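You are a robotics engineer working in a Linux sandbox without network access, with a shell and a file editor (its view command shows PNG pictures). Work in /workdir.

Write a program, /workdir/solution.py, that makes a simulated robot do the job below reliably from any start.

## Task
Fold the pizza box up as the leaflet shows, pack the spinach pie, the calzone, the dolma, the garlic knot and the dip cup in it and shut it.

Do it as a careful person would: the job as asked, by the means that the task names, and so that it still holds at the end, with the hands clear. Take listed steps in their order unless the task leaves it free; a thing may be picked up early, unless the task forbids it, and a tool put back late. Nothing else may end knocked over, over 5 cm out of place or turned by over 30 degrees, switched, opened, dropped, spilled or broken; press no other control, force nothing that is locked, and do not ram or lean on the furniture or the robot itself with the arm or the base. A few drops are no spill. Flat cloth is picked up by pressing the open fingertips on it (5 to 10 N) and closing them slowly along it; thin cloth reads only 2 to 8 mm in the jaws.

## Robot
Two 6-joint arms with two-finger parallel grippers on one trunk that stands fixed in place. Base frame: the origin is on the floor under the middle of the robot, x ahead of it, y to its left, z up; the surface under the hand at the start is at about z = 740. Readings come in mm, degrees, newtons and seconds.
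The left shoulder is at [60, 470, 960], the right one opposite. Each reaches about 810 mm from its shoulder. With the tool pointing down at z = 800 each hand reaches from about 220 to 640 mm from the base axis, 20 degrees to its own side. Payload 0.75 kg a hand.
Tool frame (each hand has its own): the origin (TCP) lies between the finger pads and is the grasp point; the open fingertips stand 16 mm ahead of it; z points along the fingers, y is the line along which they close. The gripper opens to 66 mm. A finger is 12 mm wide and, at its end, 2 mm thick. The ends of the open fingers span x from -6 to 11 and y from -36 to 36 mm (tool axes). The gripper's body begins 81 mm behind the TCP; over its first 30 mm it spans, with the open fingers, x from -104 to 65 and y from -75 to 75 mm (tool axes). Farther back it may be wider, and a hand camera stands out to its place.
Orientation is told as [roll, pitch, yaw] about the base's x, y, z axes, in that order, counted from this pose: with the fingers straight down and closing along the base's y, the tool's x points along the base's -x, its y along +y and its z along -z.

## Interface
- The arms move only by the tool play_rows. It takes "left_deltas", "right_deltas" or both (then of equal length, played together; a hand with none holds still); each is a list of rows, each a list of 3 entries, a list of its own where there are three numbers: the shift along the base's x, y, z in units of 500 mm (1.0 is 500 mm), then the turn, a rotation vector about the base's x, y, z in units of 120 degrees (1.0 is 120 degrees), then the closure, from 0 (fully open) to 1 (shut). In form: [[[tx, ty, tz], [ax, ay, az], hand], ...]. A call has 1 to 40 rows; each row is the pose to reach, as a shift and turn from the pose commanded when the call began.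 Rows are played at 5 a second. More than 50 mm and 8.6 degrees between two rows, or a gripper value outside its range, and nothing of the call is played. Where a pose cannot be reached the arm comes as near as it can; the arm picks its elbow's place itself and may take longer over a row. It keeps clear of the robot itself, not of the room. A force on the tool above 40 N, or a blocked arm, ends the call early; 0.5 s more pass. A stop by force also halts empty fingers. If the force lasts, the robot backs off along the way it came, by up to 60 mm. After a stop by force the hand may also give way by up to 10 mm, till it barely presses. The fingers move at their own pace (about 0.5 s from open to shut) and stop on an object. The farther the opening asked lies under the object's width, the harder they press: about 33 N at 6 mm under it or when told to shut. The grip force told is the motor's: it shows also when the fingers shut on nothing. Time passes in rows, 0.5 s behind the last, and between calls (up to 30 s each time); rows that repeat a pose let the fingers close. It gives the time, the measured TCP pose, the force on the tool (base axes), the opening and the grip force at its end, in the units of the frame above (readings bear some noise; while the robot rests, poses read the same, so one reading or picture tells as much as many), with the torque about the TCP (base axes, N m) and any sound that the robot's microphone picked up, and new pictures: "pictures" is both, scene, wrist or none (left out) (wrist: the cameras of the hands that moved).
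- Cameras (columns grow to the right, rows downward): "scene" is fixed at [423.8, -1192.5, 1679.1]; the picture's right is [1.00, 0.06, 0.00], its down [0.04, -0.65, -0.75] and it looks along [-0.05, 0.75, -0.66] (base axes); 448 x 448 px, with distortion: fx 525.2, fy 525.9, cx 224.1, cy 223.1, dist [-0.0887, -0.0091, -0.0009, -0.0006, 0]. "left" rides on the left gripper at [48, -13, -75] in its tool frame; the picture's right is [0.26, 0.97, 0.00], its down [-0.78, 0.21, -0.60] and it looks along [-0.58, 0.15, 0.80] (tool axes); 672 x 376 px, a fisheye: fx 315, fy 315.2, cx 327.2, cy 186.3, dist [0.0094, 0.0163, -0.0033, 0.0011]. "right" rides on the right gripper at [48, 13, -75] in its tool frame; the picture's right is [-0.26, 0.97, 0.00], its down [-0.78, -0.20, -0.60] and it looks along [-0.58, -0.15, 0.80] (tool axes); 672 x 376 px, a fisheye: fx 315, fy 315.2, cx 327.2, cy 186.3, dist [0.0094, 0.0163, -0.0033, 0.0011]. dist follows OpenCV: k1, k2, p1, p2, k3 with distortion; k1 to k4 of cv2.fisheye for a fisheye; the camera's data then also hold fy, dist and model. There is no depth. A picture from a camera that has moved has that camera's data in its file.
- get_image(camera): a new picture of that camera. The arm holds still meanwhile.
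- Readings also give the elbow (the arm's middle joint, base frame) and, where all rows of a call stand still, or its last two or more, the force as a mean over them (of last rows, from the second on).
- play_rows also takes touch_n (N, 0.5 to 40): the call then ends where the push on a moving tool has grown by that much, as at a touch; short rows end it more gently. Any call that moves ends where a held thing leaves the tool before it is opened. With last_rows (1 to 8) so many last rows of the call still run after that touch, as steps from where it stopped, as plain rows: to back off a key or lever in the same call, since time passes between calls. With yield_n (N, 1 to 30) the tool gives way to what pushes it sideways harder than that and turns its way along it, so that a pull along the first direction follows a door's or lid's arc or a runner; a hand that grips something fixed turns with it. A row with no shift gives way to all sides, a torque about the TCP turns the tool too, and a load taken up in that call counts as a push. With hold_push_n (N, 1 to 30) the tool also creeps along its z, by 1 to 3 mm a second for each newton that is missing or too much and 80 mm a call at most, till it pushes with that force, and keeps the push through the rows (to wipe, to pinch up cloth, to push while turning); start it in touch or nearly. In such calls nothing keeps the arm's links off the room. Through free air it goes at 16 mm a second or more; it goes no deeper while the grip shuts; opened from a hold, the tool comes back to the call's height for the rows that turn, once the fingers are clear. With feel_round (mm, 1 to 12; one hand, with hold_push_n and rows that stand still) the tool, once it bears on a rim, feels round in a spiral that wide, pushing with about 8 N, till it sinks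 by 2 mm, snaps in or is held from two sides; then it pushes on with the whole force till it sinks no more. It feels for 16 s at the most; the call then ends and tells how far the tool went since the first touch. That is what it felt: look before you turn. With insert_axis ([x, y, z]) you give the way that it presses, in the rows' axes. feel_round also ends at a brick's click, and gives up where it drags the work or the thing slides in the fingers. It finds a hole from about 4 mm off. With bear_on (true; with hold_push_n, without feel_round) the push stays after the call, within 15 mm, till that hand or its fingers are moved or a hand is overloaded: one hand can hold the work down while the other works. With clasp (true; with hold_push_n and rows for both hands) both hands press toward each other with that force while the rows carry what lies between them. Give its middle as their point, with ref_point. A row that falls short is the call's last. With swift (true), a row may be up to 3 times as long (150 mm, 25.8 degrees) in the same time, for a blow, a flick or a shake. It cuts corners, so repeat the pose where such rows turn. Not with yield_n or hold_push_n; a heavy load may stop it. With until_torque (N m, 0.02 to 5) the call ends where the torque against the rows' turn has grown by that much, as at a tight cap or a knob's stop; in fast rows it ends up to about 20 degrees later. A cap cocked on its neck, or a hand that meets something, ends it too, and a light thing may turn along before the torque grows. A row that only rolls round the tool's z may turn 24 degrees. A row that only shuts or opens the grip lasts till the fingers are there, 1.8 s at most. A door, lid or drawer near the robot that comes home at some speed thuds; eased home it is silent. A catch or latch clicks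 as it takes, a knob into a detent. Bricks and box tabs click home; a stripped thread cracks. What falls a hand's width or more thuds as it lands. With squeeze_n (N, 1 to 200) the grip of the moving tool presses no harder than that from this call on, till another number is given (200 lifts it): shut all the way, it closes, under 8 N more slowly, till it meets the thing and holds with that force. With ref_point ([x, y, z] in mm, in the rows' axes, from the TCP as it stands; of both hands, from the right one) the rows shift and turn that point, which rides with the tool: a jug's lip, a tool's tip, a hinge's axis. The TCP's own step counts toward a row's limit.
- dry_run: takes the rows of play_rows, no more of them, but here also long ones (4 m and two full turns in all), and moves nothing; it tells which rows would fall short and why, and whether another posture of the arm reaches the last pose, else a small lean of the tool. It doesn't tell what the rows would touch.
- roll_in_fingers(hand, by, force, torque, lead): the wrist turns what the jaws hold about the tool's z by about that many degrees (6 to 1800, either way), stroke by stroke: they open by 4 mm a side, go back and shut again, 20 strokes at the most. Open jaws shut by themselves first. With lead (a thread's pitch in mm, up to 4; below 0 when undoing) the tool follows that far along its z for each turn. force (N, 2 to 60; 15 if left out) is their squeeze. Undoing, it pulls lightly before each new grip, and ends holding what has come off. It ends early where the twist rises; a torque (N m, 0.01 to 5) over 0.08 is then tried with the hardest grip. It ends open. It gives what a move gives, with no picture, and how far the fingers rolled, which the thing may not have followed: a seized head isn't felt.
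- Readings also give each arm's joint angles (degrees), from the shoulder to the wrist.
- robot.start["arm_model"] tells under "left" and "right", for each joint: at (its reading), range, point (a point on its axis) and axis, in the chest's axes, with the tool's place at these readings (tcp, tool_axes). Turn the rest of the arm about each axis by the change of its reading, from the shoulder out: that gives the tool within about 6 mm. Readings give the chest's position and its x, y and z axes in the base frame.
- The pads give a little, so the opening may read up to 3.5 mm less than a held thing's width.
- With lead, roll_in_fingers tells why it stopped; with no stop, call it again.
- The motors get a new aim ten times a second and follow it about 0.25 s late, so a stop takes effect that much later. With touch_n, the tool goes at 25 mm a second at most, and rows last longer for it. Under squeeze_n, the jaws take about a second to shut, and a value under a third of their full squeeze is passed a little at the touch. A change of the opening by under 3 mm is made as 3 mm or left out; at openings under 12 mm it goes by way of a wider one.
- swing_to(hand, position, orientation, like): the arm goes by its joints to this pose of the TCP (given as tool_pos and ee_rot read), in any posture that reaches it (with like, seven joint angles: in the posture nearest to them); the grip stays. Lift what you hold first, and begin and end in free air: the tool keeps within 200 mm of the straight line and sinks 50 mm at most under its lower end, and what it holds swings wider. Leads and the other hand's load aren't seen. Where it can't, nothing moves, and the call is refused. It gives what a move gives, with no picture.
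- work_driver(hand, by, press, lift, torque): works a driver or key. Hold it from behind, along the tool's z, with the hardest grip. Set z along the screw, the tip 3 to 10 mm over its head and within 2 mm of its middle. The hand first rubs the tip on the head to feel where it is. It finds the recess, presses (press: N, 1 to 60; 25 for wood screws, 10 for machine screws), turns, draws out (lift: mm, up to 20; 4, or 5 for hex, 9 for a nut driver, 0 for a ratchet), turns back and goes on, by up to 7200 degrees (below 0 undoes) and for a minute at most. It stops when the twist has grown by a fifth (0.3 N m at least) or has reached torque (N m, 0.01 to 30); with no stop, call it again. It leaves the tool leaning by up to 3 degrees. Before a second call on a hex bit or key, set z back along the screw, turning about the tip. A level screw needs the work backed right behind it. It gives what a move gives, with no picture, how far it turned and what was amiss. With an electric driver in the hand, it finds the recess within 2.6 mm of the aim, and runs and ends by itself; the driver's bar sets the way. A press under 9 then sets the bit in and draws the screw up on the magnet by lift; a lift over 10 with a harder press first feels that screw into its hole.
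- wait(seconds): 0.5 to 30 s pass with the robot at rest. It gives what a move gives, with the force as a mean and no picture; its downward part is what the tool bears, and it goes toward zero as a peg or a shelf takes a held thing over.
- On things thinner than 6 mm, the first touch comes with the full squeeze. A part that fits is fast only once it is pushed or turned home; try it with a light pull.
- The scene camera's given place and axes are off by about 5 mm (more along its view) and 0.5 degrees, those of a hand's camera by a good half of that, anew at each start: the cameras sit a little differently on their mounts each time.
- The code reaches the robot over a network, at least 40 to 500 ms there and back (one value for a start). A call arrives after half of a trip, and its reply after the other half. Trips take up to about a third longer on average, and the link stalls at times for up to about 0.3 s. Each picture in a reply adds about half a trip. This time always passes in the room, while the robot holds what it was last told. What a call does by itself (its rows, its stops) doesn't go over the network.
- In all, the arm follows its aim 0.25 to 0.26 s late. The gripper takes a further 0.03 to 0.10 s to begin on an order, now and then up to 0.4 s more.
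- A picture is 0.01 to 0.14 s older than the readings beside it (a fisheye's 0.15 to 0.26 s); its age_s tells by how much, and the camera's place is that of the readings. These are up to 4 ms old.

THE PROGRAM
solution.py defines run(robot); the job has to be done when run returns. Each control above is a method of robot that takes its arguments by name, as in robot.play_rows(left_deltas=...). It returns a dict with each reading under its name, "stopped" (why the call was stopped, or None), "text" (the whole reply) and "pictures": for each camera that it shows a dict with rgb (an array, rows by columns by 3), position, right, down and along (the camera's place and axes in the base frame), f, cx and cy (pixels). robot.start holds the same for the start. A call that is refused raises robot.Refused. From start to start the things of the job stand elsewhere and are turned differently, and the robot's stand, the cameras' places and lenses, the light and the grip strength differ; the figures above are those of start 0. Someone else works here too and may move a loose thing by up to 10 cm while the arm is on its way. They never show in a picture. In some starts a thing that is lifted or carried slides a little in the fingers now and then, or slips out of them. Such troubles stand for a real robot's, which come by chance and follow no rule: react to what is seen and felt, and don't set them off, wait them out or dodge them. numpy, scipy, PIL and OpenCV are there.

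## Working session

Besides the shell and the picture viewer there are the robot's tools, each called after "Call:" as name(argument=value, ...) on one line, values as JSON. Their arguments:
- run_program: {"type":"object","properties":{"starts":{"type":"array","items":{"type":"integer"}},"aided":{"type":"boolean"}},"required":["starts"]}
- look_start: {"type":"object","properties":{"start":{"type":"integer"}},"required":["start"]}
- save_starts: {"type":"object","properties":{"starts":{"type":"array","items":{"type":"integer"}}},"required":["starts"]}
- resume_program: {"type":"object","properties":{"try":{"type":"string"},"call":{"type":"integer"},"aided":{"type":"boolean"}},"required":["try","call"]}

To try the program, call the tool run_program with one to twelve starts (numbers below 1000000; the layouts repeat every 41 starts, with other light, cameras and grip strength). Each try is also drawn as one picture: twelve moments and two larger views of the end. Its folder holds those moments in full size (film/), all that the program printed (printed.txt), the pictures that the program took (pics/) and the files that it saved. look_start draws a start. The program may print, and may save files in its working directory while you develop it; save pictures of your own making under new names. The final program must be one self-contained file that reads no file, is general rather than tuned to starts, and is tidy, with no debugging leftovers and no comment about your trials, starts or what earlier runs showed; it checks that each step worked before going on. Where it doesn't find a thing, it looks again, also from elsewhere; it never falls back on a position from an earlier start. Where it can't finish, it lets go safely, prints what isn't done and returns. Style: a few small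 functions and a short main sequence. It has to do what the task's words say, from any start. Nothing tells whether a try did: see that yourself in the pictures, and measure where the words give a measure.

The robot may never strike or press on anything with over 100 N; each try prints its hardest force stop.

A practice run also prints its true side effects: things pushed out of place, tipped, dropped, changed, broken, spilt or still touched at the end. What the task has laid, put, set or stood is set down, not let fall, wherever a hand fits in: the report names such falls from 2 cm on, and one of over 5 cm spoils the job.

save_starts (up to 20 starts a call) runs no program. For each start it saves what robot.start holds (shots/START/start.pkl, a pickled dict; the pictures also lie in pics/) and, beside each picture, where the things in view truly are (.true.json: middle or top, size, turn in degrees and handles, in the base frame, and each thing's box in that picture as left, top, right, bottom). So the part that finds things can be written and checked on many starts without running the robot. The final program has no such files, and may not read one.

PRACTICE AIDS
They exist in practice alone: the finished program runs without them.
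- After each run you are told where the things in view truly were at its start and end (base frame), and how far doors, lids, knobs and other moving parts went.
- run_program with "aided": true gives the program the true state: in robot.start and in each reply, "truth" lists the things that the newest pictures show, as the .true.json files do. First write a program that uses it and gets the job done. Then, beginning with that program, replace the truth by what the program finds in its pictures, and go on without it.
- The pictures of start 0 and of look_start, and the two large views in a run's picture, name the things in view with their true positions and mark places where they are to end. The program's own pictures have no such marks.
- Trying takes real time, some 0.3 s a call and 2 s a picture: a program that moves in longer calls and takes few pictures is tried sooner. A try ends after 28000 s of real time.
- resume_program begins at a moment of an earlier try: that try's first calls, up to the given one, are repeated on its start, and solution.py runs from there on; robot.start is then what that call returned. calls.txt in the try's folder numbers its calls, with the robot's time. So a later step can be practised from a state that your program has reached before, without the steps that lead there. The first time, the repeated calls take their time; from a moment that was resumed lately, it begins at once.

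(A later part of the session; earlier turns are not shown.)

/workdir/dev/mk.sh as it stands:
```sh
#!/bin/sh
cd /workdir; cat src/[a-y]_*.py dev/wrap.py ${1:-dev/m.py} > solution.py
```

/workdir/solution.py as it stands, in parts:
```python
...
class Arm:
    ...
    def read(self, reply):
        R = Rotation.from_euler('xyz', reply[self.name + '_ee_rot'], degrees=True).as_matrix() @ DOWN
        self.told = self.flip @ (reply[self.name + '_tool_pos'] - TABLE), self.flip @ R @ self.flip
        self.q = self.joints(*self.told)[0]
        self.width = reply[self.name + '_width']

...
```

```bash
cd /workdir/dev; cat m56.py; cat steps56.py
```

```text
def main(b):
    b.swing('left',[380,250,900],rpy(0,0,-20));b.swing('right',[350,-250,900],rpy(0,0,60))
    two={F_:(0,70,hand(-90,0,10)),K_:(0,-210,hand(90,0,-10))}
    drag(b,(338,60),0,two)
    goto(b,F_,[120,120,110],hand(-90))
    hold(b,K_,(-45,0),hand(90,0,-30))
    crease(b,F_,K_,(91.5,35),U,49.2,-90,151,T=15,jam=8,lv=-12,shift=30)
    away(b,F_);away(b,K_)
    drag(b,(408,0),0,two)
    goto(b,F_,[-120,120,110],hand(-90))
    hold(b,K_,(25,0),hand(90,0,-30))
    crease(b,F_,K_,(-91.5,35),-U,49.2,-90,151,T=15,jam=8,lv=12,shift=-30)
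    away(b,F_);away(b,K_)
    hold(b,F_,(0,65),hand(90,0,22),15);b.sync()
    ear(b,K_,-1,-1,-90);ear(b,K_,1,-1,90)
    away(b,K_);away(b,F_)
    hold(b,K_,(0,-55),hand(-90,0,-22),15);b.sync()
    ear(b,F_,-1,1,90);ear(b,F_,1,1,-90)
    front(b,F_,K_,0)
    away(b,F_);away(b,K_);b.look('scene')
    drag(b,(378,150),0,{F_:(0,20,hand(-90,0,10)),K_:(0,-230,hand(90,0,-10))})
    for s in(1,-1):
        away(b,K_)
        if s<0: drag(b,(385,175),0,{F_:(0,20,hand(-90,0,10)),K_:(0,-240,hand(90,0,-20))});away(b,K_)
        hold(b,F_,(-s*40,-230),hand(-90,0,28))
        crease(b,K_,F_,(s*87,-255),s*U,39.5,-90,150,T=15,M=.23,P=16,lv=s*12,shift=-s*10);b.sync()
    away(b,K_)
    hold(b,F_,(0,-190),hand(-90,0,24),g=.4)
    crease(b,K_,F_,(0,-328.5),-V,40,0,106,T=12,M=.22,P=16);b.sync()
    away(b,K_);away(b,F_)
    drag(b,(400,20),0,{F_:(0,20,hand(-90,0,10)),K_:(0,-220,hand(90,0,-10))})
    away(b,K_);hold(b,F_,(0,40),hand(90,0,33),15,1)
    ear(b,K_,-1,-1,-90,156,a0=75,T=12,z=36);ear(b,K_,1,-1,90,156,a0=80,T=12,z=36);b.sync()
    away(b,K_)
    hold(b,F_,(0,-120),hand(-90,0,24),16,1)
    for s in(1,-1): refold(b,K_,F_,(s*87,-255),s*U,39.5,-90,158,15,lv=s*12)
    away(b,K_);b.sync()
    shut(b,K_,F_)
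RESUME=('055_start0',225)
F_,K_='left','right'
def bestyaw(b,h,p,mk,yaw):
    "of the two grips half a turn apart, the one farther from the wrist's stop"
    return min((yaw,yaw+180),key=lambda y:abs(ik(h,*b.W(p,mk(y)))[0][5]))
def comfy(b,h,p,R,spare=14):
    "R, leaned toward the shoulder as far as the reach asks"
    w,Q=b.W(p,R);ax=unit(np.cross(Z,SH[h]-w))
    for a in range(0,60):
        if ik(h,w-ex(ax*a)@Q@TIP,ex(ax*a)@Q)[1]>spare: break
    return b.B[1].T@ex(ax*a)@Q
def goto(b,h,p,R,g=None,z=85):
    "over the top to p, by joint angles"
    a=b.a[h];p0,Ra=b.inB(*a.want);p=np.array(p,float)
    P=[(p0+[0,0,k],Ra,None,np.zeros(3)) for k in(0,2,6,12)] if a.f.any() else []
    if p0[2]<z-5: p0=np.array([*p0[:2],z]);Ra=comfy(b,h,p0,Ra);P.append((p0,Ra,None,np.zeros(3)))
    p1=np.array([*p[:2],max(z,p[2])])
    W0=b.W(p0,Ra);W1=b.W(p1,comfy(b,h,p1,R))
    q0=ik(h,W0[0]-W0[1]@TIP,W0[1])[0];q1=ik(h,W1[0]-W1[1]@TIP,W1[1])[0]
    n=int(max(np.abs(q1-q0).max()/6,np.linalg.norm(p1-p0)/35))+1
    for k in range(1,n+1):
        x,Q=fk(h,q0+(q1-q0)*k/n)[:2];x,Q=b.inB(x+Q@TIP,Q)
        if len(LOG)>=167: x[2]=p0[2]+(p1[2]-p0[2])*k/n
        P.append((x,Q,g,np.zeros(3)))
    P.append((p,R,g,np.zeros(3)))
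    b.path({h:P},step=35,turn=7.5)
def hold(b,h,p,R,f=22,g=0):
    goto(b,h,[p[0],p[1],20],R,g)
    b.via(h,([*p,9],R),([*p,4],R,g,[0,0,-f]),step=5,hold=2)
def away(b,h):
    s=1 if h=='left' else -1
    goto(b,h,*b.inB(np.array([370,s*330,900.]),rpy(0,0,0)))
def drag(b,c,yaw,pts,f=8):
    "pts: {hand:(u,v,R)}"
    for h,(u,v,R) in pts.items(): hold(b,h,(u,v),R,f)
    c=np.array([*c,740.]);t=b.B[1].T@(c-b.B[0]);a=rv(b.B[1].T@Rz(yaw))[2]
    ways={h:[] for h in pts}
    for k in np.linspace(0,1,9)[1:]:
        for h,(u,v,R) in pts.items():
            d=t+np.radians(a)*np.cross(Z,Rz(a*k)@[u,v,0])
            ways[h].append((t*k+Rz(a*k)@[u,v,4],Rz(a*k)@R,0,unit(d)*.35*f-f*Z))
    b.path(ways,step=12,hold=2)
    b.path({h:[(w[-1][0],w[-1][1],0,-2*Z),(w[-1][0]+25*Z,w[-1][1],0,0*Z)] for h,w in ways.items()},pictures="scene");b.sync((c,Rz(yaw)))
def crease(b,h,o,O,d,L,yaw,to,T=0,M=.25,P=14,lv=0,shift=0,jam=0):
    "O: point on the hinge, d: outward, o: the hand that holds"
    O=np.array([*O,0.]);ax=np.cross(Z,d);H=b.inB(*b.a[o].want);hf=b.B[1].T@b.a[o].f*Z
    def Rl(l,s=0): return ex(d*s)@ex(ax*l)@Rz(yaw)@R0
    def way(r,z,R,w,f): return (at(O+d*r+Z*z,R,d,w),R,1-w/66,f)
    def frc(a,P,T): c,s=cs(a);return -P*(c*d+s*Z)+T*(c*Z-s*d)
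    def seat(R,w,r):
        nonlocal O
        b.path({h:[way(L+6,8,R,w,O3)]},step=8)
        b.path({h:[way(L+6,0,R,w,-4*Z)]},step=3,hold=1)
        b.path({h:[way(r,0,R,w,-P*d-2*Z)],o:[(*H,0,hf+.55*P*d)]},hold=2)
        e=b.inB(*b.a[h].tip())[0]-b.inB(*b.a[h].want)[0]
        if type(b.r).__name__!='Mock': O=O+d*(e@d)+Z*e[2]
    Ft=M/L*1000;O3=np.zeros(3)
    R=Rl(8);w=58
    goto(b,h,way(L+6,20,R,w,O3)[0],R,1-w/66)
    seat(R,w,L)
    b.path({h:[way(L,0,R,w,-P*d)]*2+[way(L*cs(a)[0],L*cs(a)[1],R,w,frc(a,P,min(a/16,1)*Ft)) for a in(6,14,23,32,38)]},step=12,hold=1,pictures='scene')
    b.path({h:[way(L+8,L*.5,R,w,O3)],o:[(*H,0,hf)]},step=8,pictures='scene')
    R=Rl(11,lv);w=60;O=O+shift*ax
    b.path({h:[way(L+8,20,R,w,O3)]},step=8)
    seat(R,w,L-1)
    Pth=[];r=L-16
    for a in [10,15,*range(20,to,10),to]:
        c,s=cs(a);f=frc(a,P*np.clip((75-a)/50,0,1),Ft*(.9+a/300)+np.clip((a-130)*.5,0,jam))
        Pth.append(way(L*c+1.5*s-1,np.clip(L*s-7-a/15,0,r),R,60,f) if a<90 else way(r*c+1.5*s,r*s+1.5-1.5*c,R,20 if a>90 else 40,f))
    b.path({h:Pth,o:[(*H,0,hf+.55*(-w[3]@d)*d) for w in Pth]},step=6,hold=1,pictures='scene')
    if T: b.wait(T);b.look('scene')
    Pth=[(p,R,g,f*.3) for p,R,g,f in Pth[::-1][:max(1,(to-95)//10)]]+[way(0,L+25,R,20,O3)]
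    b.path({h:Pth,o:[(*H,0,hf)]*len(Pth)},step=8,pictures='scene')
def ear(b,h,su,sv,yaw,to=146,r=39,lean=(0,0),a0=0,T=4,z=33):
    O=np.array([su*93,sv*93.3,z]);k=su*sv
    def way(a,g,z=0):
        p=O+Rz(k*a)@[0,sv*r,z];R=hand(yaw+k*a,*lean)
        return (p,comfy(b,h,p,R) if a0 else R,g,0*Z)
    goto(b,h,way(a0-18,0,35)[0],way(a0-18,0)[1],.2)
    b.path({h:[way(a0-18,.2),way(a0-15,.5),way(a0-10,.75)]},step=10,hold=1)
    b.path({h:[way(a0-5,1)]},hold=4,squeeze_n=15)
    b.path({h:[way(a,1) for a in[*range(a0+10,to,15),to]]},hold=2,pictures='scene')
    b.wait(T)
    b.path({h:[way(a,1) for a in(120,100,86 if T<5 else 94)]+[way(86 if T<5 else 94,.75)]*3+[way(86 if T<5 else 94,.75,45)]},squeeze_n=200,pictures='scene')
def curl(a,b,r,c=None):
    "point r along the inner wall's outer face, with the front wall at a and the two upper creases at b"
    d=lambda x:np.array([0,*cs(x)])
    e=a+b+(b if c is None else c)
    return np.array([0,96.6,1.5])+48.9*d(a)+6.8*d(a+b)+r*d(e)+1.5*d(e-90),d(e),d(e+90)
def front(b,h,o,yaw=0):
    H=b.inB(*b.a[o].want);hf=b.B[1].T@b.a[o].f*Z;O3=0*Z
    R=hand(yaw,0,8);w=58
    way=lambda p,R,w,f,s=V:(at(p,R,s,w),R,1-w/66,f)
    goto(b,h,at([0,203,20],R,V,w),R,1-w/66)
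    b.path({h:[way([0,203,8],R,w,O3)]},step=6,hold=1)
    b.path({h:[way([0,203,-1.5],R,w,O3)]},step=3,hold=2)
    b.path({h:[way([0,197.5,-1.5],R,w,-14*V)]},hold=3)
    def lift(e):
        c=min(e*.42,14);a=c*.4;p,d,n=curl(a,e-c-a,45.7,c);return way(p-Z,R,w,-14*d+min(e/32,1)*5*n)
    for A in((4,9,16,24,32,40,48,56),): b.path({h:[lift(e) for e in A]},step=4,hold=1,pictures='scene')
    b.path({h:[way([0,208,50],R,w,O3)]},step=6,pictures='scene')
    R=hand(yaw,0,32)
    b.via(h,([0,212,25],R,1),([0,210,.5],R,1),([0,196,.5],R,1),step=8)
    def push(a,t,c,r,l,w,f,dz=0):
        p,d,n=curl(a,t,r,c);R=hand(yaw,0,l);p=p+[0,2 if a+t+c<150 else 0,-dz]
        if w is None: w=min((99-p[1])/cs(l)[0],64)
        return way(p,R,w,f*n,-V)
    b.path({h:[push(*x,46,32,0,2.5,12) for x in((2,17,3),(12,24,6),(25,28,10),(42,30,12))]},step=6,pictures='scene')
    b.path({h:[push(*x,34,30,w,3) for *x,w in((55,32,12,20),(70,36,12,40),(83,42,12,60))]},step=6,hold=1,pictures='scene')
    b.path({h:[push(87,*x,34,l,w,3.5) for *x,l,w in((55,13,28,55),(66,14,26,None))]},step=4,hold=1,pictures='scene')
    b.path({h:[push(88,*x,l,None,4.5) for *x,l in((78,14,36,24),(90,16,38,20),(94,30,41,12),(94,45,42,6),(95,62,43,4))]},step=4,hold=1,pictures='scene')
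    b.path({h:[way([0,72,4],hand(yaw,0,4),27,-7*Z,-V)]},step=3,hold=2)
    R=hand(yaw,0,-4)
    b.path({h:[way([0,72,4],R,28,O3,-V)]},step=3,hold=1)
    b.path({h:[way([0,v,4],R,101-v,2*V,-V) for v in(78,84)]+[([0,95,4],R,1,-4*Z)]},step=2,hold=3,pictures='scene')
    for l in(-10,8,-10,8,-10):
        b.go(h,[0,94,5],hand(yaw,0,l),1,-10*Z,turn=3,hold=2);b.angles()
        if l<0 and 'heard' in b.last: break
    b.via(h,([0,93.2,10],hand(yaw),.6,O3),([0,93.2,75],hand(yaw),.6));b.angles()
    b.via(h,([0,91,62],hand(yaw+60),1),([0,91,53],hand(yaw+60),1),([0,91,52],hand(yaw+60),1,-22*Z),hold=3);b.angles()
    b.via(h,([0,92,52],None,1,O3),([0,92,80],None,1,O3));b.angles()
def lidpt(a,l,r,off=0):
    d=lambda x:np.array([0,-cs(x)[0],cs(x)[1]])
    return np.array([0,-96.7,1.5])+49*d(a)+r*d(a+l)+off*d(a+l+90)
def shut(b,h,o,th=63):
    def way(a,l,r=150,lean=-45,f=0):
        R=hand(90,0,lean);up=-R[:,0]
        p=lidpt(a,l,183,-1.5)+(183-r)*R[:,2] if a+l<45 else lidpt(a,l,r,-1.5)
        return (p-6*up*np.clip((135-a-l)/30,-1,1),R,.2,f*(lidpt(a,l,0,1)-lidpt(a,l,0)))
    def flap(a,l,t,s,off=0): return lidpt(a,l,183)+lidpt(a,l+t,s,off)-lidpt(a,0,0)
    R=hand(90,0,-45);up=-R[:,0]
    Q=hand(0,-50,0)
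    goto(b,o,[-45,93.2,75],Q,.55)
    b.via(o,([-45,93.2,36],Q),step=10,hold=1)
    b.via(o,([-45,93.2,36],Q,1),hold=4)
    b.via(o,([-45,93.2,36],Q,1,-8*Z),hold=1)
    H=b.inB(*b.a[o].want);hf=-8*Z
    def lift(t,g):
        c,s=cs(t);return (flap(t*.4,t*.6,th,10),hand(0,0,th-90+t),g,min(t/14,1)*(3*np.array([0,c,-s])+1.6*np.array([0,s,c])))
    p,Q=lift(0,0)[:2]
    goto(b,h,p-45*Q[:,2],Q,.45)
    b.path({h:[lift(0,.45)]},step=10);b.path({h:[lift(0,1)]},hold=4,squeeze_n=15);b.angles()
    b.path({h:[lift(t,1) for t in(10,20,30,40,52)]},hold=1,pictures='scene');b.wait(4)
    p,Q=lift(15,1)[:2]
    b.path({h:[lift(40,1),lift(28,1),(p,Q,1,0*Z)]+[(p,Q,.5)]*3+[(p-50*Q[:,2],Q,.5)]},squeeze_n=200,pictures='scene')
    goto(b,h,[0,-375,60],R,.2,z=150)
    b.via(h,([0,-365,12],R),([0,-305,10],R),way(3,20),step=12);b.angles()
    for A in([(a,20,145) for a in(10,20,30)],[(45,20,130,-55),(60,20,100,-68),(75,25,85,-70),(90,30,80,-70)],[(90,45,75,-55,4),(90,55,65,-42,5),(90,64,60,-35,6)]):
        b.path({h:[way(*x) for x in A],o:[(*H,None,hf-2*V)]*len(A)},step=12,pictures='both');b.sync()
    p,Q=b.inB(*b.a[o].want)
    b.via(o,(p,Q,None,0*Z),*[(p,Q,.7)]*3,(p-40*Q[:,2],Q),(p-40*Q[:,2]+60*V,Q),([-40,220,110],hand(0,-10,0)),([0,190,110],hand(0,10,25)),([0,150,110],hand(0,0,45),1),pictures='both');b.sync()
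    R=hand(0,0,38)
    b.path({o:[([0,125,57],R,1)],h:[way(90,66,65,-35,4)]},step=8,pictures='both')
    for v,f in((95,1.5),(81,4)): b.path({o:[([0,v,56],R,1,-f*V)],h:[way(90,66,65,-35,4+f*.5)]},step=4,hold=1,pictures='both')
    for l,f in((74,6),(80,8),(84,10)): b.path({o:[([0,81,56],R,1,-4*V)],h:[way(90,l,65,-35,f)]},step=3,hold=1,pictures='both')
    b.path({o:[([0,92,58],R,1,0*Z),([0,110,62],R,1,0*Z)],h:[way(90,l,65,-35,12) for l in(86,88)]},step=4,hold=1,pictures='both')
    R=hand(0,0,25)
    b.via(o,([0,110,90],R),([0,70,90],R));b.angles()
    b.path({o:[([0,72,70],R,1),([0,74,52],R,1,-12*Z)],h:[way(90,90,65,-35,4)]*2},step=5,hold=2,pictures='both')
    p,Q=b.inB(*b.a[h].want)
    b.via(h,(p,Q,None,0*Z),(p+40*Z,Q),(p+[0,-150,100],Q));b.angles()
    b.wait(15)
    b.via(o,([0,74,54],R,1,0*Z),([0,74,70],R));b.angles()
    b.via(o,([0,200,200],R,0))
    for _ in range(3): b.wait(20);b.look('scene')
def refold(b,h,o,O,d,L,yaw,to,T,M=.23,lv=0,jam=0):
    O=np.array([*O,0.]);ax=np.cross(Z,d);H=b.inB(*b.a[o].want);hf=b.B[1].T@b.a[o].f*Z
    R=ex(d*lv)@ex(ax*11)@Rz(yaw)@R0;Ft=M/L*1000;r=L-14
    def way(a,w=0,k=1):
        c,s=cs(a);return (at(O+d*(r*c+1.5*s)+Z*(r*s+1.5-1.5*c),R,d,w),R,1-w/66,k*(Ft*(.9+a/300)+np.clip((a-130)*.5,0,jam))*(c*Z-s*d))
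    goto(b,h,at(O+d*22+Z*(r-3),R,d,0),R,1)
    Pth=[way(a,0,min(1,(a-70)/40)) for a in[*range(80,to,10),to]]
    b.path({h:Pth,o:[(*H,None,hf+.55*(-w[3]@d)*d) for w in Pth]},step=6,hold=1,pictures='scene')
    b.wait(T)
    Pth=[(p,R,g,f*.3) for p,R,g,f in Pth[::-1][:max(1,(to-95)//10)]]+[(at(O+Z*(L+25),R,d,0),R,1,0*Z)]
    b.path({h:Pth,o:[(*H,None,hf)]*len(Pth)},step=8,pictures='scene')
```

```bash
cd /workdir; sh dev/mk.sh; python -c "
import ast;ast.parse(open('solution.py').read())"; ls runs | tail -5
```

```text
057_start34
057_start36
057_start38
057_start6
057_start7
```

Call:
run_program(starts=[0], aided=true)

```text
start 0: the program ran to its end; ended at 724 s after 229 calls; force stops 0; side effects: none; picture: runs/058_start0/film.png
truly, at the start (base frame, mm): pizza box middle [398.0, -18.0, 741.0], turned 173.0 degrees; spinach pie middle [447.0, 289.0, 751.0], turned -113.0 degrees; pizza box inside top [398.0, -20.0, 743.0], turned 173.0 degrees; calzone middle [420.0, 380.0, 751.0], turned -29.0 degrees; dolma middle [316.0, -420.0, 750.0], turned 179.0 degrees; garlic knot middle [314.0, -585.0, 751.0], turned -111.0 degrees; dip cup middle [571.0, 173.0, 752.0], turned -172.0 degrees; pizza box right front ear middle [299.0, 118.0, 741.0], turned to -0.0 degrees (shut 90.0, open 0.0); pizza box front wall middle [414.0, 102.0, 741.0], turned to -0.0 degrees (shut 90.0, open 0.0); pizza box wall top middle [417.0, 130.0, 741.0], turned to -0.0 degrees (shut 90.0, open 0.0); pizza box inner wall middle [421.0, 157.0, 741.0], turned to 0.0 degrees (shut 90.0, open 0.0); pizza box right side middle [283.0, -3.0, 741.0], turned to 0.0 degrees (shut 90.0, open 0.0); pizza box left front ear middle [529.0, 88.0, 741.0], turned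 to -0.0 degrees (shut 90.0, open 0.0); pizza box left side middle [513.0, -33.0, 741.0], turned to 0.0 degrees (shut 90.0, open 0.0); pizza box right back ear middle [267.0, -123.0, 741.0], turned to 0.0 degrees (shut 90.0, open 0.0); pizza box back wall middle [382.0, -138.0, 741.0], turned to -0.0 degrees (shut 90.0, open 0.0)
truly, at the end (base frame, mm): pizza box middle [396.0, 143.0, 741.0], turned 179.0 degrees; spinach pie middle [478.0, 479.0, 751.0], turned -179.0 degrees; pizza box inside top [396.0, 141.0, 743.0], turned 179.0 degrees; calzone middle [396.0, 464.0, 751.0], turned 0.0 degrees; dolma middle [316.0, -420.0, 750.0], turned 179.0 degrees; garlic knot middle [314.0, -585.0, 751.0], turned -111.0 degrees; dip cup middle [542.0, 445.0, 752.0], turned -142.0 degrees; pizza box wall top middle [400.0, 292.0, 742.0], turned to 0.1 degrees (shut 90.0, open 0.0); pizza box inner wall middle [400.0, 319.0, 742.0], turned to 0.0 degrees (shut 90.0, open 0.0); pizza box lid flap middle [388.0, -206.0, 742.0], turned to 0.0 degrees (shut 90.0, open 0.0); pizza box front wall middle [399.0, 264.0, 742.0], turned to 0.0 degrees (shut 90.0, open 0.0); pizza box lid middle [390.0, -94.0, 741.0], turned to -0.0 degrees (shut 90.0, open 0.0); pizza box left front ear middle [515.0, 263.0, 742.0], turned to 0.0 degrees (shut 90.0, open 0.0); pizza box right front ear middle [283.0, 268.0, 742.0], turned to 0.1 degrees (shut 90.0, open 0.0); pizza box right lid wing middle [284.0, -95.0, 742.0], turned to 0.1 degrees (shut 90.0, open 0.0); pizza box left lid wing middle [497.0, -100.0, 742.0], turned to 0.0 degrees (shut 90.0, open 0.0)
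truly, parts that move: pizza box right front ear turns from 90 (shut) to 0 (open) degrees: -0 at the start, -0 to 0.1 on the way, 0.1 at the end; pizza box front wall turns from 90 (shut) to 0 (open) degrees: -0 at the start, -0 to -0 on the way, 0 at the end; pizza box wall top turns from 90 (shut) to 0 (open) degrees: -0 at the start, -0 to 0.1 on the way, 0.1 at the end; pizza box inner wall turns from 90 (shut) to 0 (open) degrees: 0 at the start, 0 to 0 on the way, 0 at the end; pizza box right side turns from 90 (shut) to 0 (open) degrees: 0 at the start, 0 to 0.1 on the way, 0.1 at the end; pizza box left front ear turns from 90 (shut) to 0 (open) degrees: -0 at the start, -0 to 0.1 on the way, 0 at the end; pizza box left side turns from 90 (shut) to 0 (open) degrees: 0 at the start, 0 to 0.1 on the way, 0.1 at the end; pizza box right back ear turns from 90 (shut) to 0 (open) degrees: 0 at the start, 0 to 0.2 on the way, 0.2 at the end
```

```bash
cd /workdir/runs/058_start0; cat out.txt; cat log.txt | tail -60; ls
```

```text
13 fit 1415 0.000 [403 -18 -7.] [ 5.1 -0.5 0 ]
13 seek ('spin', 454, 288, 250) ('calz', 426, 380, 330) ('dolm', 321, -419, 0) ('garl', 320, -584, 0) ('dip ', 576, 171, 0)
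13 == 0 bring the blank within reach
15 see calzo [428 380 330.] 0.91 d=2 [ 8 -0.] (11.0, 0)
20 STOP stopped in row 4 (left hand): the held thing left the tool; the commanded pose is now the measured one
20 CARRYFAIL calzo l cost 28 [400 464 0.] w 13.3
33 seek ('calz', 425, 381, 330)
35 see calzo [426 381 330.] 0.90 d=1 [7 0.] (11.0, 0)
45 carry calzo l cost 28 [400 464 0.] w 49.2
46 see calzo [402 465 0.] 0.90 d=3 [6 1.] (11.0, 0)
48 see spina [452 288 245.] 0.90 d=2 [ 5 -1.] (11.0, 0)
58 carry spina l cost 41 [480 480 180.] w 54.1
59 see spina [483 480 180.] 0.90 d=3 [5 1.] (11.0, 0)
61 see dip c [574 172 0.] 0.93 d=2 [ 3 -0.] (12.0, 0)
71 carry dip c l cost 48 [544 448 0.] w 61.4
72 see dip c [546 446 0.] 0.88 d=2 [4 2.] (12.0, 0)
81 fit 507 0.000 [400 77 -5.] [ 5.4 -0.1 -0 ]
90 fit 495 0.000 [398 107 -4.] [ 4.7 -0.4 -0.1]
99 fit 519 0.000 [396 124 -4.] [ 5.3 -0.4 0 ]
108 fit 527 0.000 [396 133 -3.] [ 5.3 -0.1 -0 ]
117 fit 528 0.000 [394 135 -3.] [ 4.7 -0.2 -0.1]
136 fit 2033 0.001 [393 135 -3.] [ 4.6 -0.2 0.1]
139 fit 527 0.000 [393 135 -3.] [3.9 0.2 0 ]
139 == 1 fold the near side up
148 fit 533 0.000 [397 136 -2.] [ 3.9 -0.1 -0.2]
157 fit 533 0.000 [397 136 -1.] [ 4.2 0.1 -0 ]
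175 fit 516 0.000 [398 137 -1.] [ 4.1 -0.1 0.2] ns=-1/0
193 fit 513 0.000 [398 139 -1.] [4.1 0.1 0.2] ns=-1/0
211 fit 514 0.000 [399 141 -1.] [ 4.5 -0.1 0.2] ns=-1/0
229 fit 511 0.000 [400 142 -1.] [ 4.7 -0.1 0 ] ns=-1/0
GAVE UP 4 tries did not do it
229 calls 391 s real
187 F [-105 30 12.] e[25.6 5.2 10.9] F[14 -0 -2.] w61.0 
187 K [ 25 -30 4.] e[-0.8 -2.7 1.9] F[ -8 -0 -22.] w66.0 
188 F [-43 29 32.] e[ 8.9 11.2 -1.7] F[ 7 -0 -13.] w20.2 
188 K [ 25 -30 4.] e[-0.8 -1.8 2 ] F[ -4 -0 -22.] w66.0 
190 F [-72 29 87.] e[ 3.7 -0.9 6.7] F[0 0 0.] w20.2 
190 K [ 25 -30 4.] e[-0.8 -1.1 2.1] F[ 0 0 -22.] w66.0 
191 F [ -0 170 170.] e[ 4 -0.1 7.6] F[0 0 0.] w66.0 
192 K [ -0 -330 170.] e[0.4 1.7 8.6] F[0 0 0.] w66.0 
194 K [ 25 -30 20.] e[-4.2 1.4 10.6] F[0 0 0.] w66.0 
195 K [ 25 -30 4.] e[-4.6 -1.2 2.3] F[ 0 0 -22.] w66.0 
196 F [-118 5 24.] e[ 3.1 -1.1 8.9] F[0 0 0.] w58.0 
197 F [-118 5 12.] e[ 3 -1 7.5] F[0 0 0.] w58.0 
197 K [ 25 -30 4.] e[-4.6 -1.4 2.2] F[ 0 0 -22.] w66.0 
198 F [-118 5 4.] e[2.1 0.7 3 ] F[ 0 0 -4.] w58.0 
198 K [ 25 -30 4.] e[-4.6 -1.4 2.2] F[ 0 0 -22.] w66.0 
199 F [-112 5 4.] e[28.6 9.2 8.9] F[14 -0 -2.] w58.0 
199 K [ 25 -30 4.] e[-4.5 -2.5 2.2] F[ -8 0 -22.] w66.0 
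200 F [-97 5 39.] e[28.9 12.4 9.3] F[14 -0 -5.] w58.0 
200 K [ 25 -30 4.] e[-4.5 -2.3 2.2] F[ -8 -0 -22.] w66.0 
201 F [-115 5 34.] e[4.5 0.4 6.6] F[0 0 0.] w58.0 
201 K [ 25 -30 4.] e[-4.3 -1.1 2.1] F[ 0 0 -22.] w66.0 
202 F [-112 30 32.] e[ 3.3 -1.5 3.7] F[0 0 0.] w61.0 
203 F [-112 30 20.] e[ 3.6 -1 6.8] F[0 0 0.] w61.0 
203 K [ 25 -30 4.] e[-4.4 -1.1 2.2] F[ 0 0 -22.] w66.0 
204 F [-112 30 12.] e[1.5 2.5 2.6] F[ 0 0 -4.] w61.0 
204 K [ 25 -30 4.] e[-4.3 -1 2.2] F[ 0 0 -22.] w66.0 
205 F [-105 30 12.] e[25.7 6.2 9.9] F[14 -0 -2.] w61.0 
205 K [ 25 -30 4.] e[-4.5 -2 1.8] F[ -8 0 -22.] w66.0 
206 F [-43 29 32.] e[ 9.7 10.7 -2.8] F[ 7 -0 -13.] w20.0 
206 K [ 25 -30 4.] e[-4.1 -1.1 1.6] F[ -4 0 -22.] w66.0 
208 F [-72 29 87.] e[ 3.4 -1.1 5.8] F[0 0 0.] w20.0 
208 K [ 25 -30 4.] e[-4.3 -0.1 2.1] F[ 0 0 -22.] w66.0 
209 F [ 0 170 170.] e[ 5 -1.2 6.2] F[0 0 0.] w65.8 
210 K [ -0 -330 170.] e[0.6 0 6.6] F[0 0 0.] w66.0 
212 K [ 25 -30 20.] e[-2.2 -0.6 3.3] F[0 0 0.] w66.0 
213 K [ 25 -30 4.] e[-1.4 -1.8 2.4] F[ 0 0 -22.] w66.0 
214 F [-118 5 24.] e[ 3 -1.4 7.2] F[0 0 0.] w57.7 
215 F [-118 5 12.] e[ 3.5 -1.3 7.1] F[0 0 0.] w57.7 
215 K [ 25 -30 4.] e[-1.3 -1.8 2.3] F[ 0 0 -22.] w66.0 
216 F [-118 5 4.] e[2.5 0.8 3.8] F[ 0 0 -4.] w57.7 
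216 K [ 25 -30 4.] e[-1.3 -1.8 2.3] F[ 0 0 -22.] w66.0 
217 F [-112 5 4.] e[27.2 8.2 9.2] F[14 0 -2.] w57.7 
217 K [ 25 -30 4.] e[-1.8 -3 2.2] F[ -8 -0 -22.] w66.0 
218 F [-97 5 39.] e[27.7 11 8 ] F[14 -0 -5.] w57.7 
218 K [ 25 -30 4.] e[-1.8 -2.9 2.2] F[ -8 -0 -22.] w66.0 
219 F [-115 5 34.] e[ 3.3 -1.8 5.1] F[0 0 0.] w57.7 
219 K [ 25 -30 4.] e[-1.8 -1.7 2.5] F[ 0 0 -22.] w66.0 
220 F [-112 30 32.] e[ 3.3 -0.5 3.6] F[0 0 0.] w60.7 
221 F [-112 30 20.] e[ 3.4 -0.6 5.5] F[0 0 0.] w60.7 
221 K [ 25 -30 4.] e[-1.8 -1.7 2.5] F[ 0 0 -22.] w66.0 
222 F [-112 30 12.] e[1.9 1.8 4.7] F[ 0 0 -4.] w60.7 
222 K [ 25 -30 4.] e[-1.8 -1.7 2.5] F[ 0 0 -22.] w66.0 
223 F [-105 30 12.] e[25.3 5.2 10.8] F[14 0 -2.] w60.7 
223 K [ 25 -30 4.] e[-1.8 -2.7 2.3] F[ -8 -0 -22.] w66.0 
224 F [-43 29 32.] e[ 9 10.7 -2 ] F[ 7 0 -13.] w19.8 
224 K [ 25 -30 4.] e[-1.6 -2.2 2 ] F[ -4 0 -22.] w66.0 
226 F [-72 29 87.] e[ 4.6 -1 6.6] F[0 0 0.] w19.8 
226 K [ 25 -30 4.] e[-1.7 -1 2 ] F[ 0 0 -22.] w66.0 
227 F [ -0 170 170.] e[ 2.5 -1.9 7.4] F[0 0 0.] w66.0 
228 K [ -0 -330 170.] e[-0.9 -0.5 7.6] F[0 0 0.] w66.0 
calls.txt
film
film.png
fit013.pkl
fit081.pkl
fit090.pkl
fit099.pkl
fit108.pkl
fit117.pkl
fit136.pkl
fit139.pkl
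fit148.pkl
fit157.pkl
fit175.pkl
fit193.pkl
fit211.pkl
fit229.pkl
food015.pkl
food035.pkl
food046.pkl
food048.pkl
food059.pkl
food061.pkl
food072.pkl
log.txt
out.txt
pics
printed.txt
solution.py
stage00.pkl
stage01.pkl
tape.pkl
```

View /workdir/runs/058_start0/film.png

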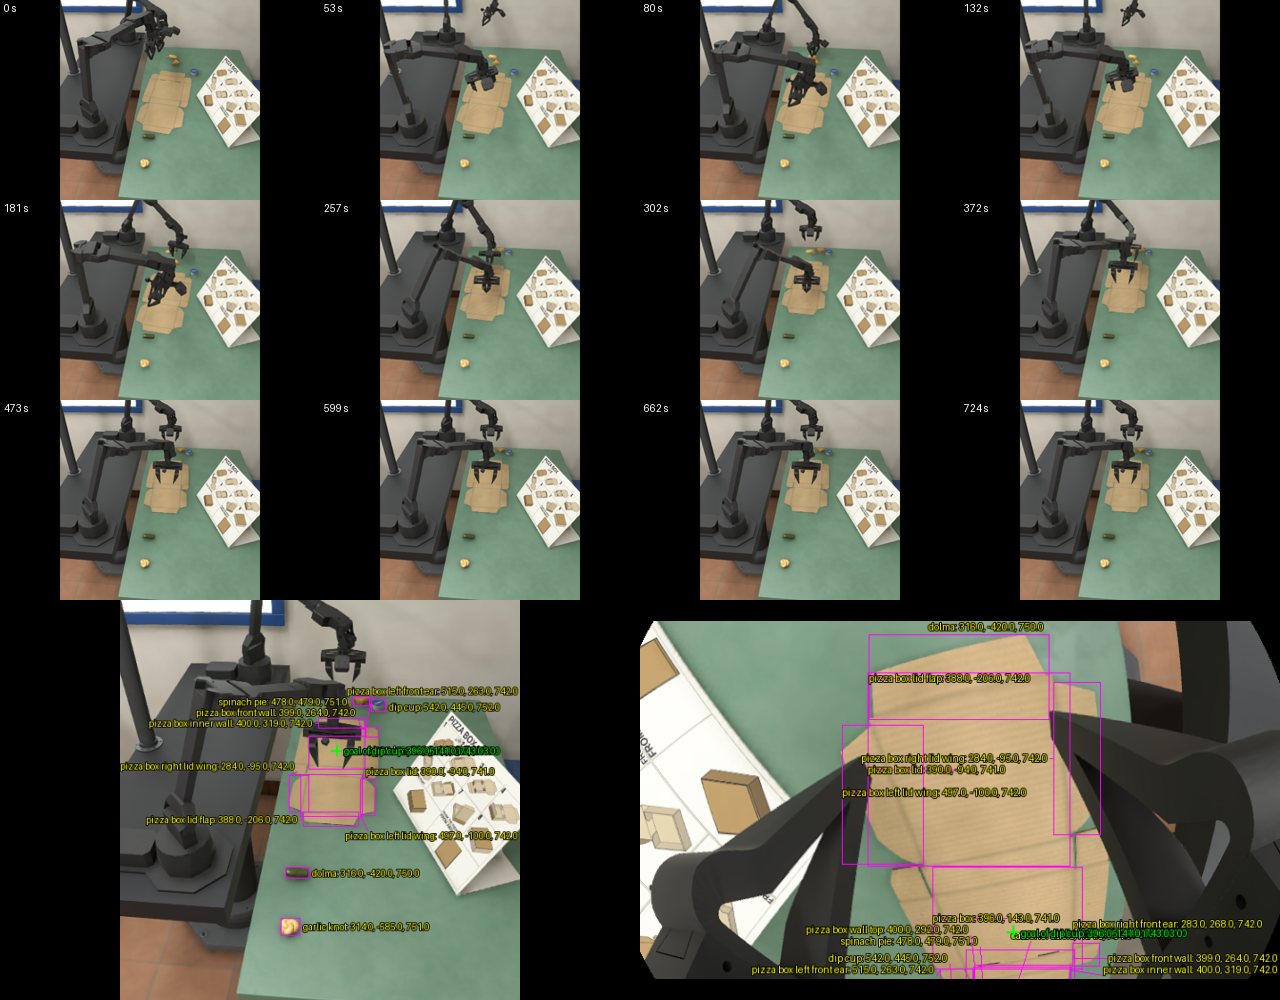

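```bash
cd /workdir/runs/058_start0; head -150 log.txt | cut -c1-110
```

```text
1 F [330 420 240.] e[ 1 -1.6 7.6] F[0 0 0.] w66.0 
2 K [ 330 -420 240.] e[-2.8 3.1 6.4] F[0 0 0.] w66.0 
3 F [340 170 240.] e[-0.6 -1.5 9.5] F[0 0 0.] w66.0 
4 F [420 200 220.] e[1.3 0.3 7.4] F[0 0 0.] w66.0 
5 F [400 330 220.] e[-1.8 -1.6 9.1] F[0 0 0.] w66.0 
6 F [380 300 220.] e[ 2 -1.8 8.5] F[0 0 0.] w66.0 
7 F [330 420 240.] e[ 2.4 -0.8 9.4] F[0 0 0.] w66.0 
8 K [ 340 -170 240.] e[-0.4 0.5 7.8] F[0 0 0.] w66.0 
9 K [ 420 -200 220.] e[ 0.3 -0.4 7.6] F[0 0 0.] w66.0 
10 K [ 400 -330 220.] e[-0 0.6 6.9] F[0 0 0.] w66.0 
11 K [ 380 -300 220.] e[ 1.8 -0.2 8 ] F[0 0 0.] w66.0 
12 K [ 330 -420 240.] e[1.5 0.4 7.4] F[0 0 0.] w66.0 
14 K [ 330 -420 240.] e[1.2 0.1 6.8] F[0 0 0.] w66.0 
15 F [426 380 79.] e[ 0.6 -0.4 8.6] F[0 0 0.] w66.0 
16 F [428 380 64.] e[ 0.1 -0.9 7.9] F[0 0 0.] w59.1 
17 F [428 380 44.] e[ 0.9 -2 7.6] F[0 0 0.] w59.1 
18 F [428 380 4.] e[-0.1 -1.3 8 ] F[0 0 0.] w59.1 
19 F [428 380 4.] e[-1 -1.4 7.1] F[0 0 0.] w35.6 
21 F [330 420 240.] e[ 1.5 -0.5 5.5] F[0 0 0.] w66.0 
22 K [ 330 -420 240.] e[2.4 0.5 7.5] F[0 0 0.] w66.0 
23 F [340 170 240.] e[ 3.2 -0.9 3.9] F[0 0 0.] w66.0 
24 F [420 200 220.] e[ 4.4 -2 6.2] F[0 0 0.] w66.0 
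25 F [400 330 220.] e[ 3.9 -2.6 7.1] F[0 0 0.] w66.0 
26 F [380 300 220.] e[ 3.3 -0.3 5.5] F[0 0 0.] w66.0 
27 F [330 420 240.] e[ 5.3 -0.6 6.5] F[0 0 0.] w66.0 
28 K [ 340 -170 240.] e[-1.8 0.5 5.1] F[0 0 0.] w66.0 
29 K [ 420 -200 220.] e[ 0.9 -1 6 ] F[0 0 0.] w66.0 
30 K [ 400 -330 220.] e[-0.2 1 7.9] F[0 0 0.] w66.0 
31 K [ 380 -300 220.] e[0.5 0.7 8.7] F[0 0 0.] w66.0 
32 K [ 330 -420 240.] e[-0.5 1.2 7.2] F[0 0 0.] w66.0 
34 K [ 330 -420 240.] e[0.3 0.7 7.6] F[0 0 0.] w66.0 
35 F [425 381 79.] e[3.1 1.2 5.3] F[0 0 0.] w66.0 
36 F [426 381 64.] e[3.5 1.1 5.3] F[0 0 0.] w58.9 
37 F [426 381 44.] e[5 0.2 5.8] F[0 0 0.] w58.9 
38 F [426 381 4.] e[ 2.9 -0.5 5.5] F[0 0 0.] w58.9 
39 F [426 381 4.] e[ 1.5 -0.5 2.8] F[0 0 0.] w40.2 
40 F [426 381 64.] e[ 3.1 -1.1 5.7] F[0 0 0.] w40.2 
41 F [400 464 65.] e[ 3.4 -2.3 5.1] F[0 0 0.] w40.2 
42 F [400 464 30.] e[2.9 0.1 4.4] F[0 0 0.] w40.2 
43 F [400 464 5.] e[ 3.1 -0.5 5.1] F[0 0 0.] w40.2 
44 F [400 464 5.] e[ 2.9 -0.5 4.9] F[0 0 0.] w49.2 
45 F [400 464 65.] e[ 3.4 -0.5 6 ] F[0 0 0.] w49.2 
46 F [400 464 80.] e[ 4.1 -0.2 7.3] F[0 0 0.] w66.0 
47 K [ 330 -420 240.] e[0.9 0.5 7.3] F[0 0 0.] w66.0 
48 F [454 288 79.] e[ 2.3 -1 5.7] F[0 0 0.] w66.0 
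49 F [452 288 64.] e[ 3.1 -2.3 5.6] F[0 0 0.] w66.0 
50 F [452 288 44.] e[ 3.4 -2 6.3] F[0 0 0.] w66.0 
51 F [452 288 4.] e[ 2.5 -1.3 6 ] F[0 0 0.] w66.0 
52 F [452 288 4.] e[ 2.2 -0.5 4.5] F[0 0 0.] w39.1 
53 F [452 288 64.] e[ 2.7 -0.5 3.3] F[0 0 0.] w39.1 
54 F [480 480 65.] e[ 5.1 -1.3 2.8] F[0 0 0.] w39.1 
55 F [480 480 30.] e[ 3.7 -1.3 4.5] F[0 0 0.] w39.1 
56 F [480 480 5.] e[ 3.7 -0.6 4.7] F[0 0 0.] w39.1 
57 F [480 480 5.] e[ 3.2 -0.7 4.1] F[0 0 0.] w54.1 
58 F [480 480 65.] e[4.5 0.1 5.5] F[0 0 0.] w54.1 
59 F [480 480 80.] e[4.8 0.5 4.5] F[0 0 0.] w66.0 
60 K [ 330 -420 240.] e[1 0.3 7 ] F[0 0 0.] w66.0 
61 F [576 172 83.] e[1.9 0.7 2.1] F[0 0 0.] w66.0 
62 F [574 172 68.] e[ 1.3 1.7 -4.1] F[0 0 0.] w66.0 
63 F [574 172 48.] e[2.3 0.6 3.4] F[0 0 0.] w66.0 
64 F [574 172 8.] e[3.7 0 3 ] F[0 0 0.] w66.0 
65 F [574 172 8.] e[ 2.8 0.2 -1.1] F[0 0 0.] w52.4 
66 F [574 172 68.] e[ 4.2 -0.8 2.6] F[0 0 0.] w52.4 
67 F [544 448 69.] e[ 4.5 -3 5.1] F[0 0 0.] w52.4 
68 F [544 448 34.] e[ 3.2 -2.1 4.7] F[0 0 0.] w52.4 
69 F [544 448 9.] e[ 3.6 -1.4 5.4] F[0 0 0.] w52.4 
70 F [544 448 9.] e[ 3.5 -1 5.2] F[0 0 0.] w61.4 
71 F [544 448 69.] e[ 4.6 -0.9 5.1] F[0 0 0.] w61.4 
72 F [544 448 84.] e[ 4 -0.6 6.2] F[0 0 0.] w66.0 
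73 F [410 31 20.] e[ 2 -1.3 5.9] F[0 0 0.] w0.0 
74 F [410 31 4.] e[-1.7 2.7 -2.2] F[ 0 0 -8.] w0.0 
75 K [ 374 -247 20.] e[-1.5 0 5.8] F[0 0 0.] w0.0 
76 K [ 374 -247 4.] e[-6.1 -2.8 -0.5] F[ 0 0 -8.] w0.0 
77 F [396 185 4.] e[ 0.3 5.4 -1.5] F[-0 3 -8.] w0.0 
77 K [396 -95 4.] e[-5.2 0.4 -1.1] F[ 0 3 -8.] w0.0 
78 F [396 185 29.] e[ 5.9 -0.7 2.1] F[0 0 0.] w0.0 
78 K [396 -95 29.] e[-0.4 1.3 7.7] F[0 0 0.] w0.0 
79 F [ 0 170 170.] e[ 2.7 -1.9 7.1] F[0 0 0.] w66.0 
80 K [ 0 -330 170.] e[1.5 2.5 8.3] F[0 0 0.] w66.0 
82 F [405 126 20.] e[ 2 -3.8 6 ] F[0 0 0.] w0.0 
83 F [405 126 4.] e[-1.7 1.6 -1.5] F[ 0 0 -8.] w0.0 
84 K [ 380 -153 20.] e[1.4 0.1 7.7] F[0 0 0.] w0.0 
85 K [ 380 -153 4.] e[-4.6 -5.3 -0.4] F[ 0 0 -8.] w0.0 
86 F [396 185 4.] e[-0.3 4.5 -1.4] F[-0 3 -8.] w0.0 
86 K [396 -95 4.] e[-6.5 0.5 -0.6] F[ 1 3 -8.] w0.0 
87 F [396 185 29.] e[4.6 0.7 5 ] F[0 0 0.] w0.0 
87 K [396 -95 29.] e[-1.4 1.5 8.4] F[0 0 0.] w0.0 
88 F [ 0 170 170.] e[ 3.1 -3.1 3.8] F[0 0 0.] w66.0 
89 K [ 0 -330 170.] e[-0.2 -0.7 5.1] F[0 0 0.] w66.0 
91 F [401 157 20.] e[ 5.9 -3.2 7.8] F[0 0 0.] w0.0 
92 F [401 157 4.] e[-0.5 1.5 -1.9] F[ 0 0 -8.] w0.0 
93 K [ 381 -123 20.] e[-0.7 0.4 6 ] F[0 0 0.] w0.0 
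94 K [ 381 -123 4.] e[-6 -5 -1.5] F[ 0 0 -8.] w0.0 
95 F [396 185 4.] e[-0.6 5.3 -1.3] F[-1 3 -8.] w0.0 
95 K [396 -95 4.] e[-3.4 -1 -1.3] F[ 1 2 -8.] w0.0 
96 F [396 185 29.] e[ 3.6 -0.2 5.4] F[0 0 0.] w0.0 
96 K [396 -95 29.] e[-0.7 2.3 6.4] F[0 0 0.] w0.0 
97 F [ 0 170 170.] e[ 3.3 -0.4 6.3] F[0 0 0.] w66.0 
98 K [ 0 -330 170.] e[3 0 7.5] F[0 0 0.] w66.0 
100 F [399 174 20.] e[ 3.6 -2.1 5.3] F[0 0 0.] w0.0 
101 F [399 174 4.] e[-2 1.2 -1.3] F[ 0 0 -8.] w0.0 
102 K [ 382 -105 20.] e[ 0.5 -0.1 7.1] F[0 0 0.] w0.0 
103 K [ 382 -105 4.] e[-4.9 -4.4 -1.3] F[ 0 0 -8.] w0.0 
104 F [396 185 4.] e[-1.2 3.4 -1.6] F[-1 3 -8.] w0.0 
104 K [396 -95 4.] e[-1.2 -3.2 -0.8] F[ 2 2 -8.] w0.0 
105 F [396 185 29.] e[3.7 0 4.7] F[0 0 0.] w0.0 
105 K [396 -95 29.] e[2.2 1.7 5.5] F[0 0 0.] w0.0 
106 F [ 0 170 170.] e[ 1.8 -0.5 6.6] F[0 0 0.] w66.0 
107 K [ 0 -330 170.] e[ 2.7 -0.2 9.4] F[0 0 0.] w66.0 
109 F [399 183 20.] e[1.7 0.4 5 ] F[0 0 0.] w0.0 
110 F [399 183 4.] e[-2.7 1.4 -1.6] F[ 0 0 -8.] w0.0 
111 K [382 -97 20.] e[ 0.3 0.9 10.4] F[0 0 0.] w0.0 
112 K [382 -97 4.] e[-4.9 -5.1 -1 ] F[ 0 0 -8.] w0.0 
113 F [396 185 4.] e[-3.4 2.4 -1.2] F[-2 2 -8.] w0.0 
113 K [396 -95 4.] e[ 2.1 -8.6 0 ] F[ 3 0 -8.] w0.0 
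114 F [396 185 29.] e[ 3.4 -1.7 6.3] F[0 0 0.] w0.0 
114 K [396 -95 29.] e[1.8 0.2 7.1] F[0 0 0.] w0.0 
115 F [ 0 170 170.] e[3.1 1.2 5.2] F[0 0 0.] w65.8 
116 K [ 0 -330 170.] e[2.2 0.7 9.8] F[0 0 0.] w66.0 
118 F [ -0 170 170.] e[ 2.7 -0.4 5.4] F[0 0 0.] w65.8 
119 K [ 0 -330 170.] e[ 0.1 -0.2 9.2] F[0 0 0.] w66.0 
120 F [-60 120 90.] e[ 3 -0.2 5 ] F[0 0 0.] w65.8 
121 F [ 20 60 110.] e[ 3.1 -0.6 5.6] F[0 0 0.] w65.8 
122 F [ 0 30 100.] e[ 4.1 -1.7 5.5] F[0 0 0.] w65.8 
123 F [ -0 -30 120.] e[ 5.6 -1 5.8] F[0 0 0.] w65.8 
124 F [ 40 90 110.] e[4 1.5 5.2] F[0 0 0.] w65.8 
125 F [ 90 120 100.] e[ 3.1 -0.5 6.5] F[0 0 0.] w65.8 
126 F [-80 130 100.] e[ 3.4 -1.1 6 ] F[0 0 0.] w65.8 
127 F [ -0 170 170.] e[ 4.6 -2.4 6.2] F[0 0 0.] w65.8 
128 K [ -60 -280 90.] e[1.4 0.9 7.8] F[0 0 0.] w66.0 
129 K [ 20 -220 110.] e[1 2.3 8 ] F[0 0 0.] w66.0 
130 K [ 0 -190 100.] e[0.9 0.9 7.4] F[0 0 0.] w66.0 
131 K [ 0 -130 120.] e[1.2 2.2 7.8] F[0 0 0.] w66.0 
132 K [ 40 -250 110.] e[2.5 0.7 8.7] F[0 0 0.] w66.0 
133 K [ 90 -280 100.] e[1.6 1 6.1] F[0 0 0.] w66.0 
134 K [ -80 -290 100.] e[0.4 0.9 8.7] F[0 0 0.] w66.0 
135 K [ 0 -330 170.] e[0.9 0.2 5.5] F[0 0 0.] w66.0 
137 F [ 0 170 170.] e[ 4.6 -1.8 5.3] F[0 0 0.] w65.8 
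138 K [ 0 -330 170.] e[0.8 0.4 5.9] F[0 0 0.] w66.0 
140 F [396 185 20.] e[ 5.6 -0.6 9.9] F[0 0 0.] w0.0 
141 F [396 185 4.] e[-2 1.6 -0.4] F[ 0 0 -8.] w0.0 
142 K [381 -95 20.] e[-0.7 -0.3 6.9] F[0 0 0.] w0.0 
143 K [381 -95 4.] e[-4.4 -3.5 -0.8] F[ 0 0 -8.] w0.0 
144 F [396 185 4.] e[ 1.2 4.8 -0.9] F[ 3 0 -8.] w0.0 
144 K [396 -95 4.] e[ 0.5 -7.4 -0.5] F[ 3 0 -8.] w0.0 
145 F [396 185 29.] e[ 4.4 -0.1 4.2] F[0 0 0.] w0.0 
145 K [396 -95 29.] e[0.6 0.9 5.4] F[0 0 0.] w0.0 
146 F [ 0 170 170.] e[ 3 -1.9 4.9] F[0 0 0.] w66.0 
147 K [ 0 -330 170.] e[ 2.3 -2.1 6 ] F[0 0 0.] w66.0 
149 F [399 186 20.] e[ 1.1 -2.9 6.6] F[0 0 0.] w0.0 
```

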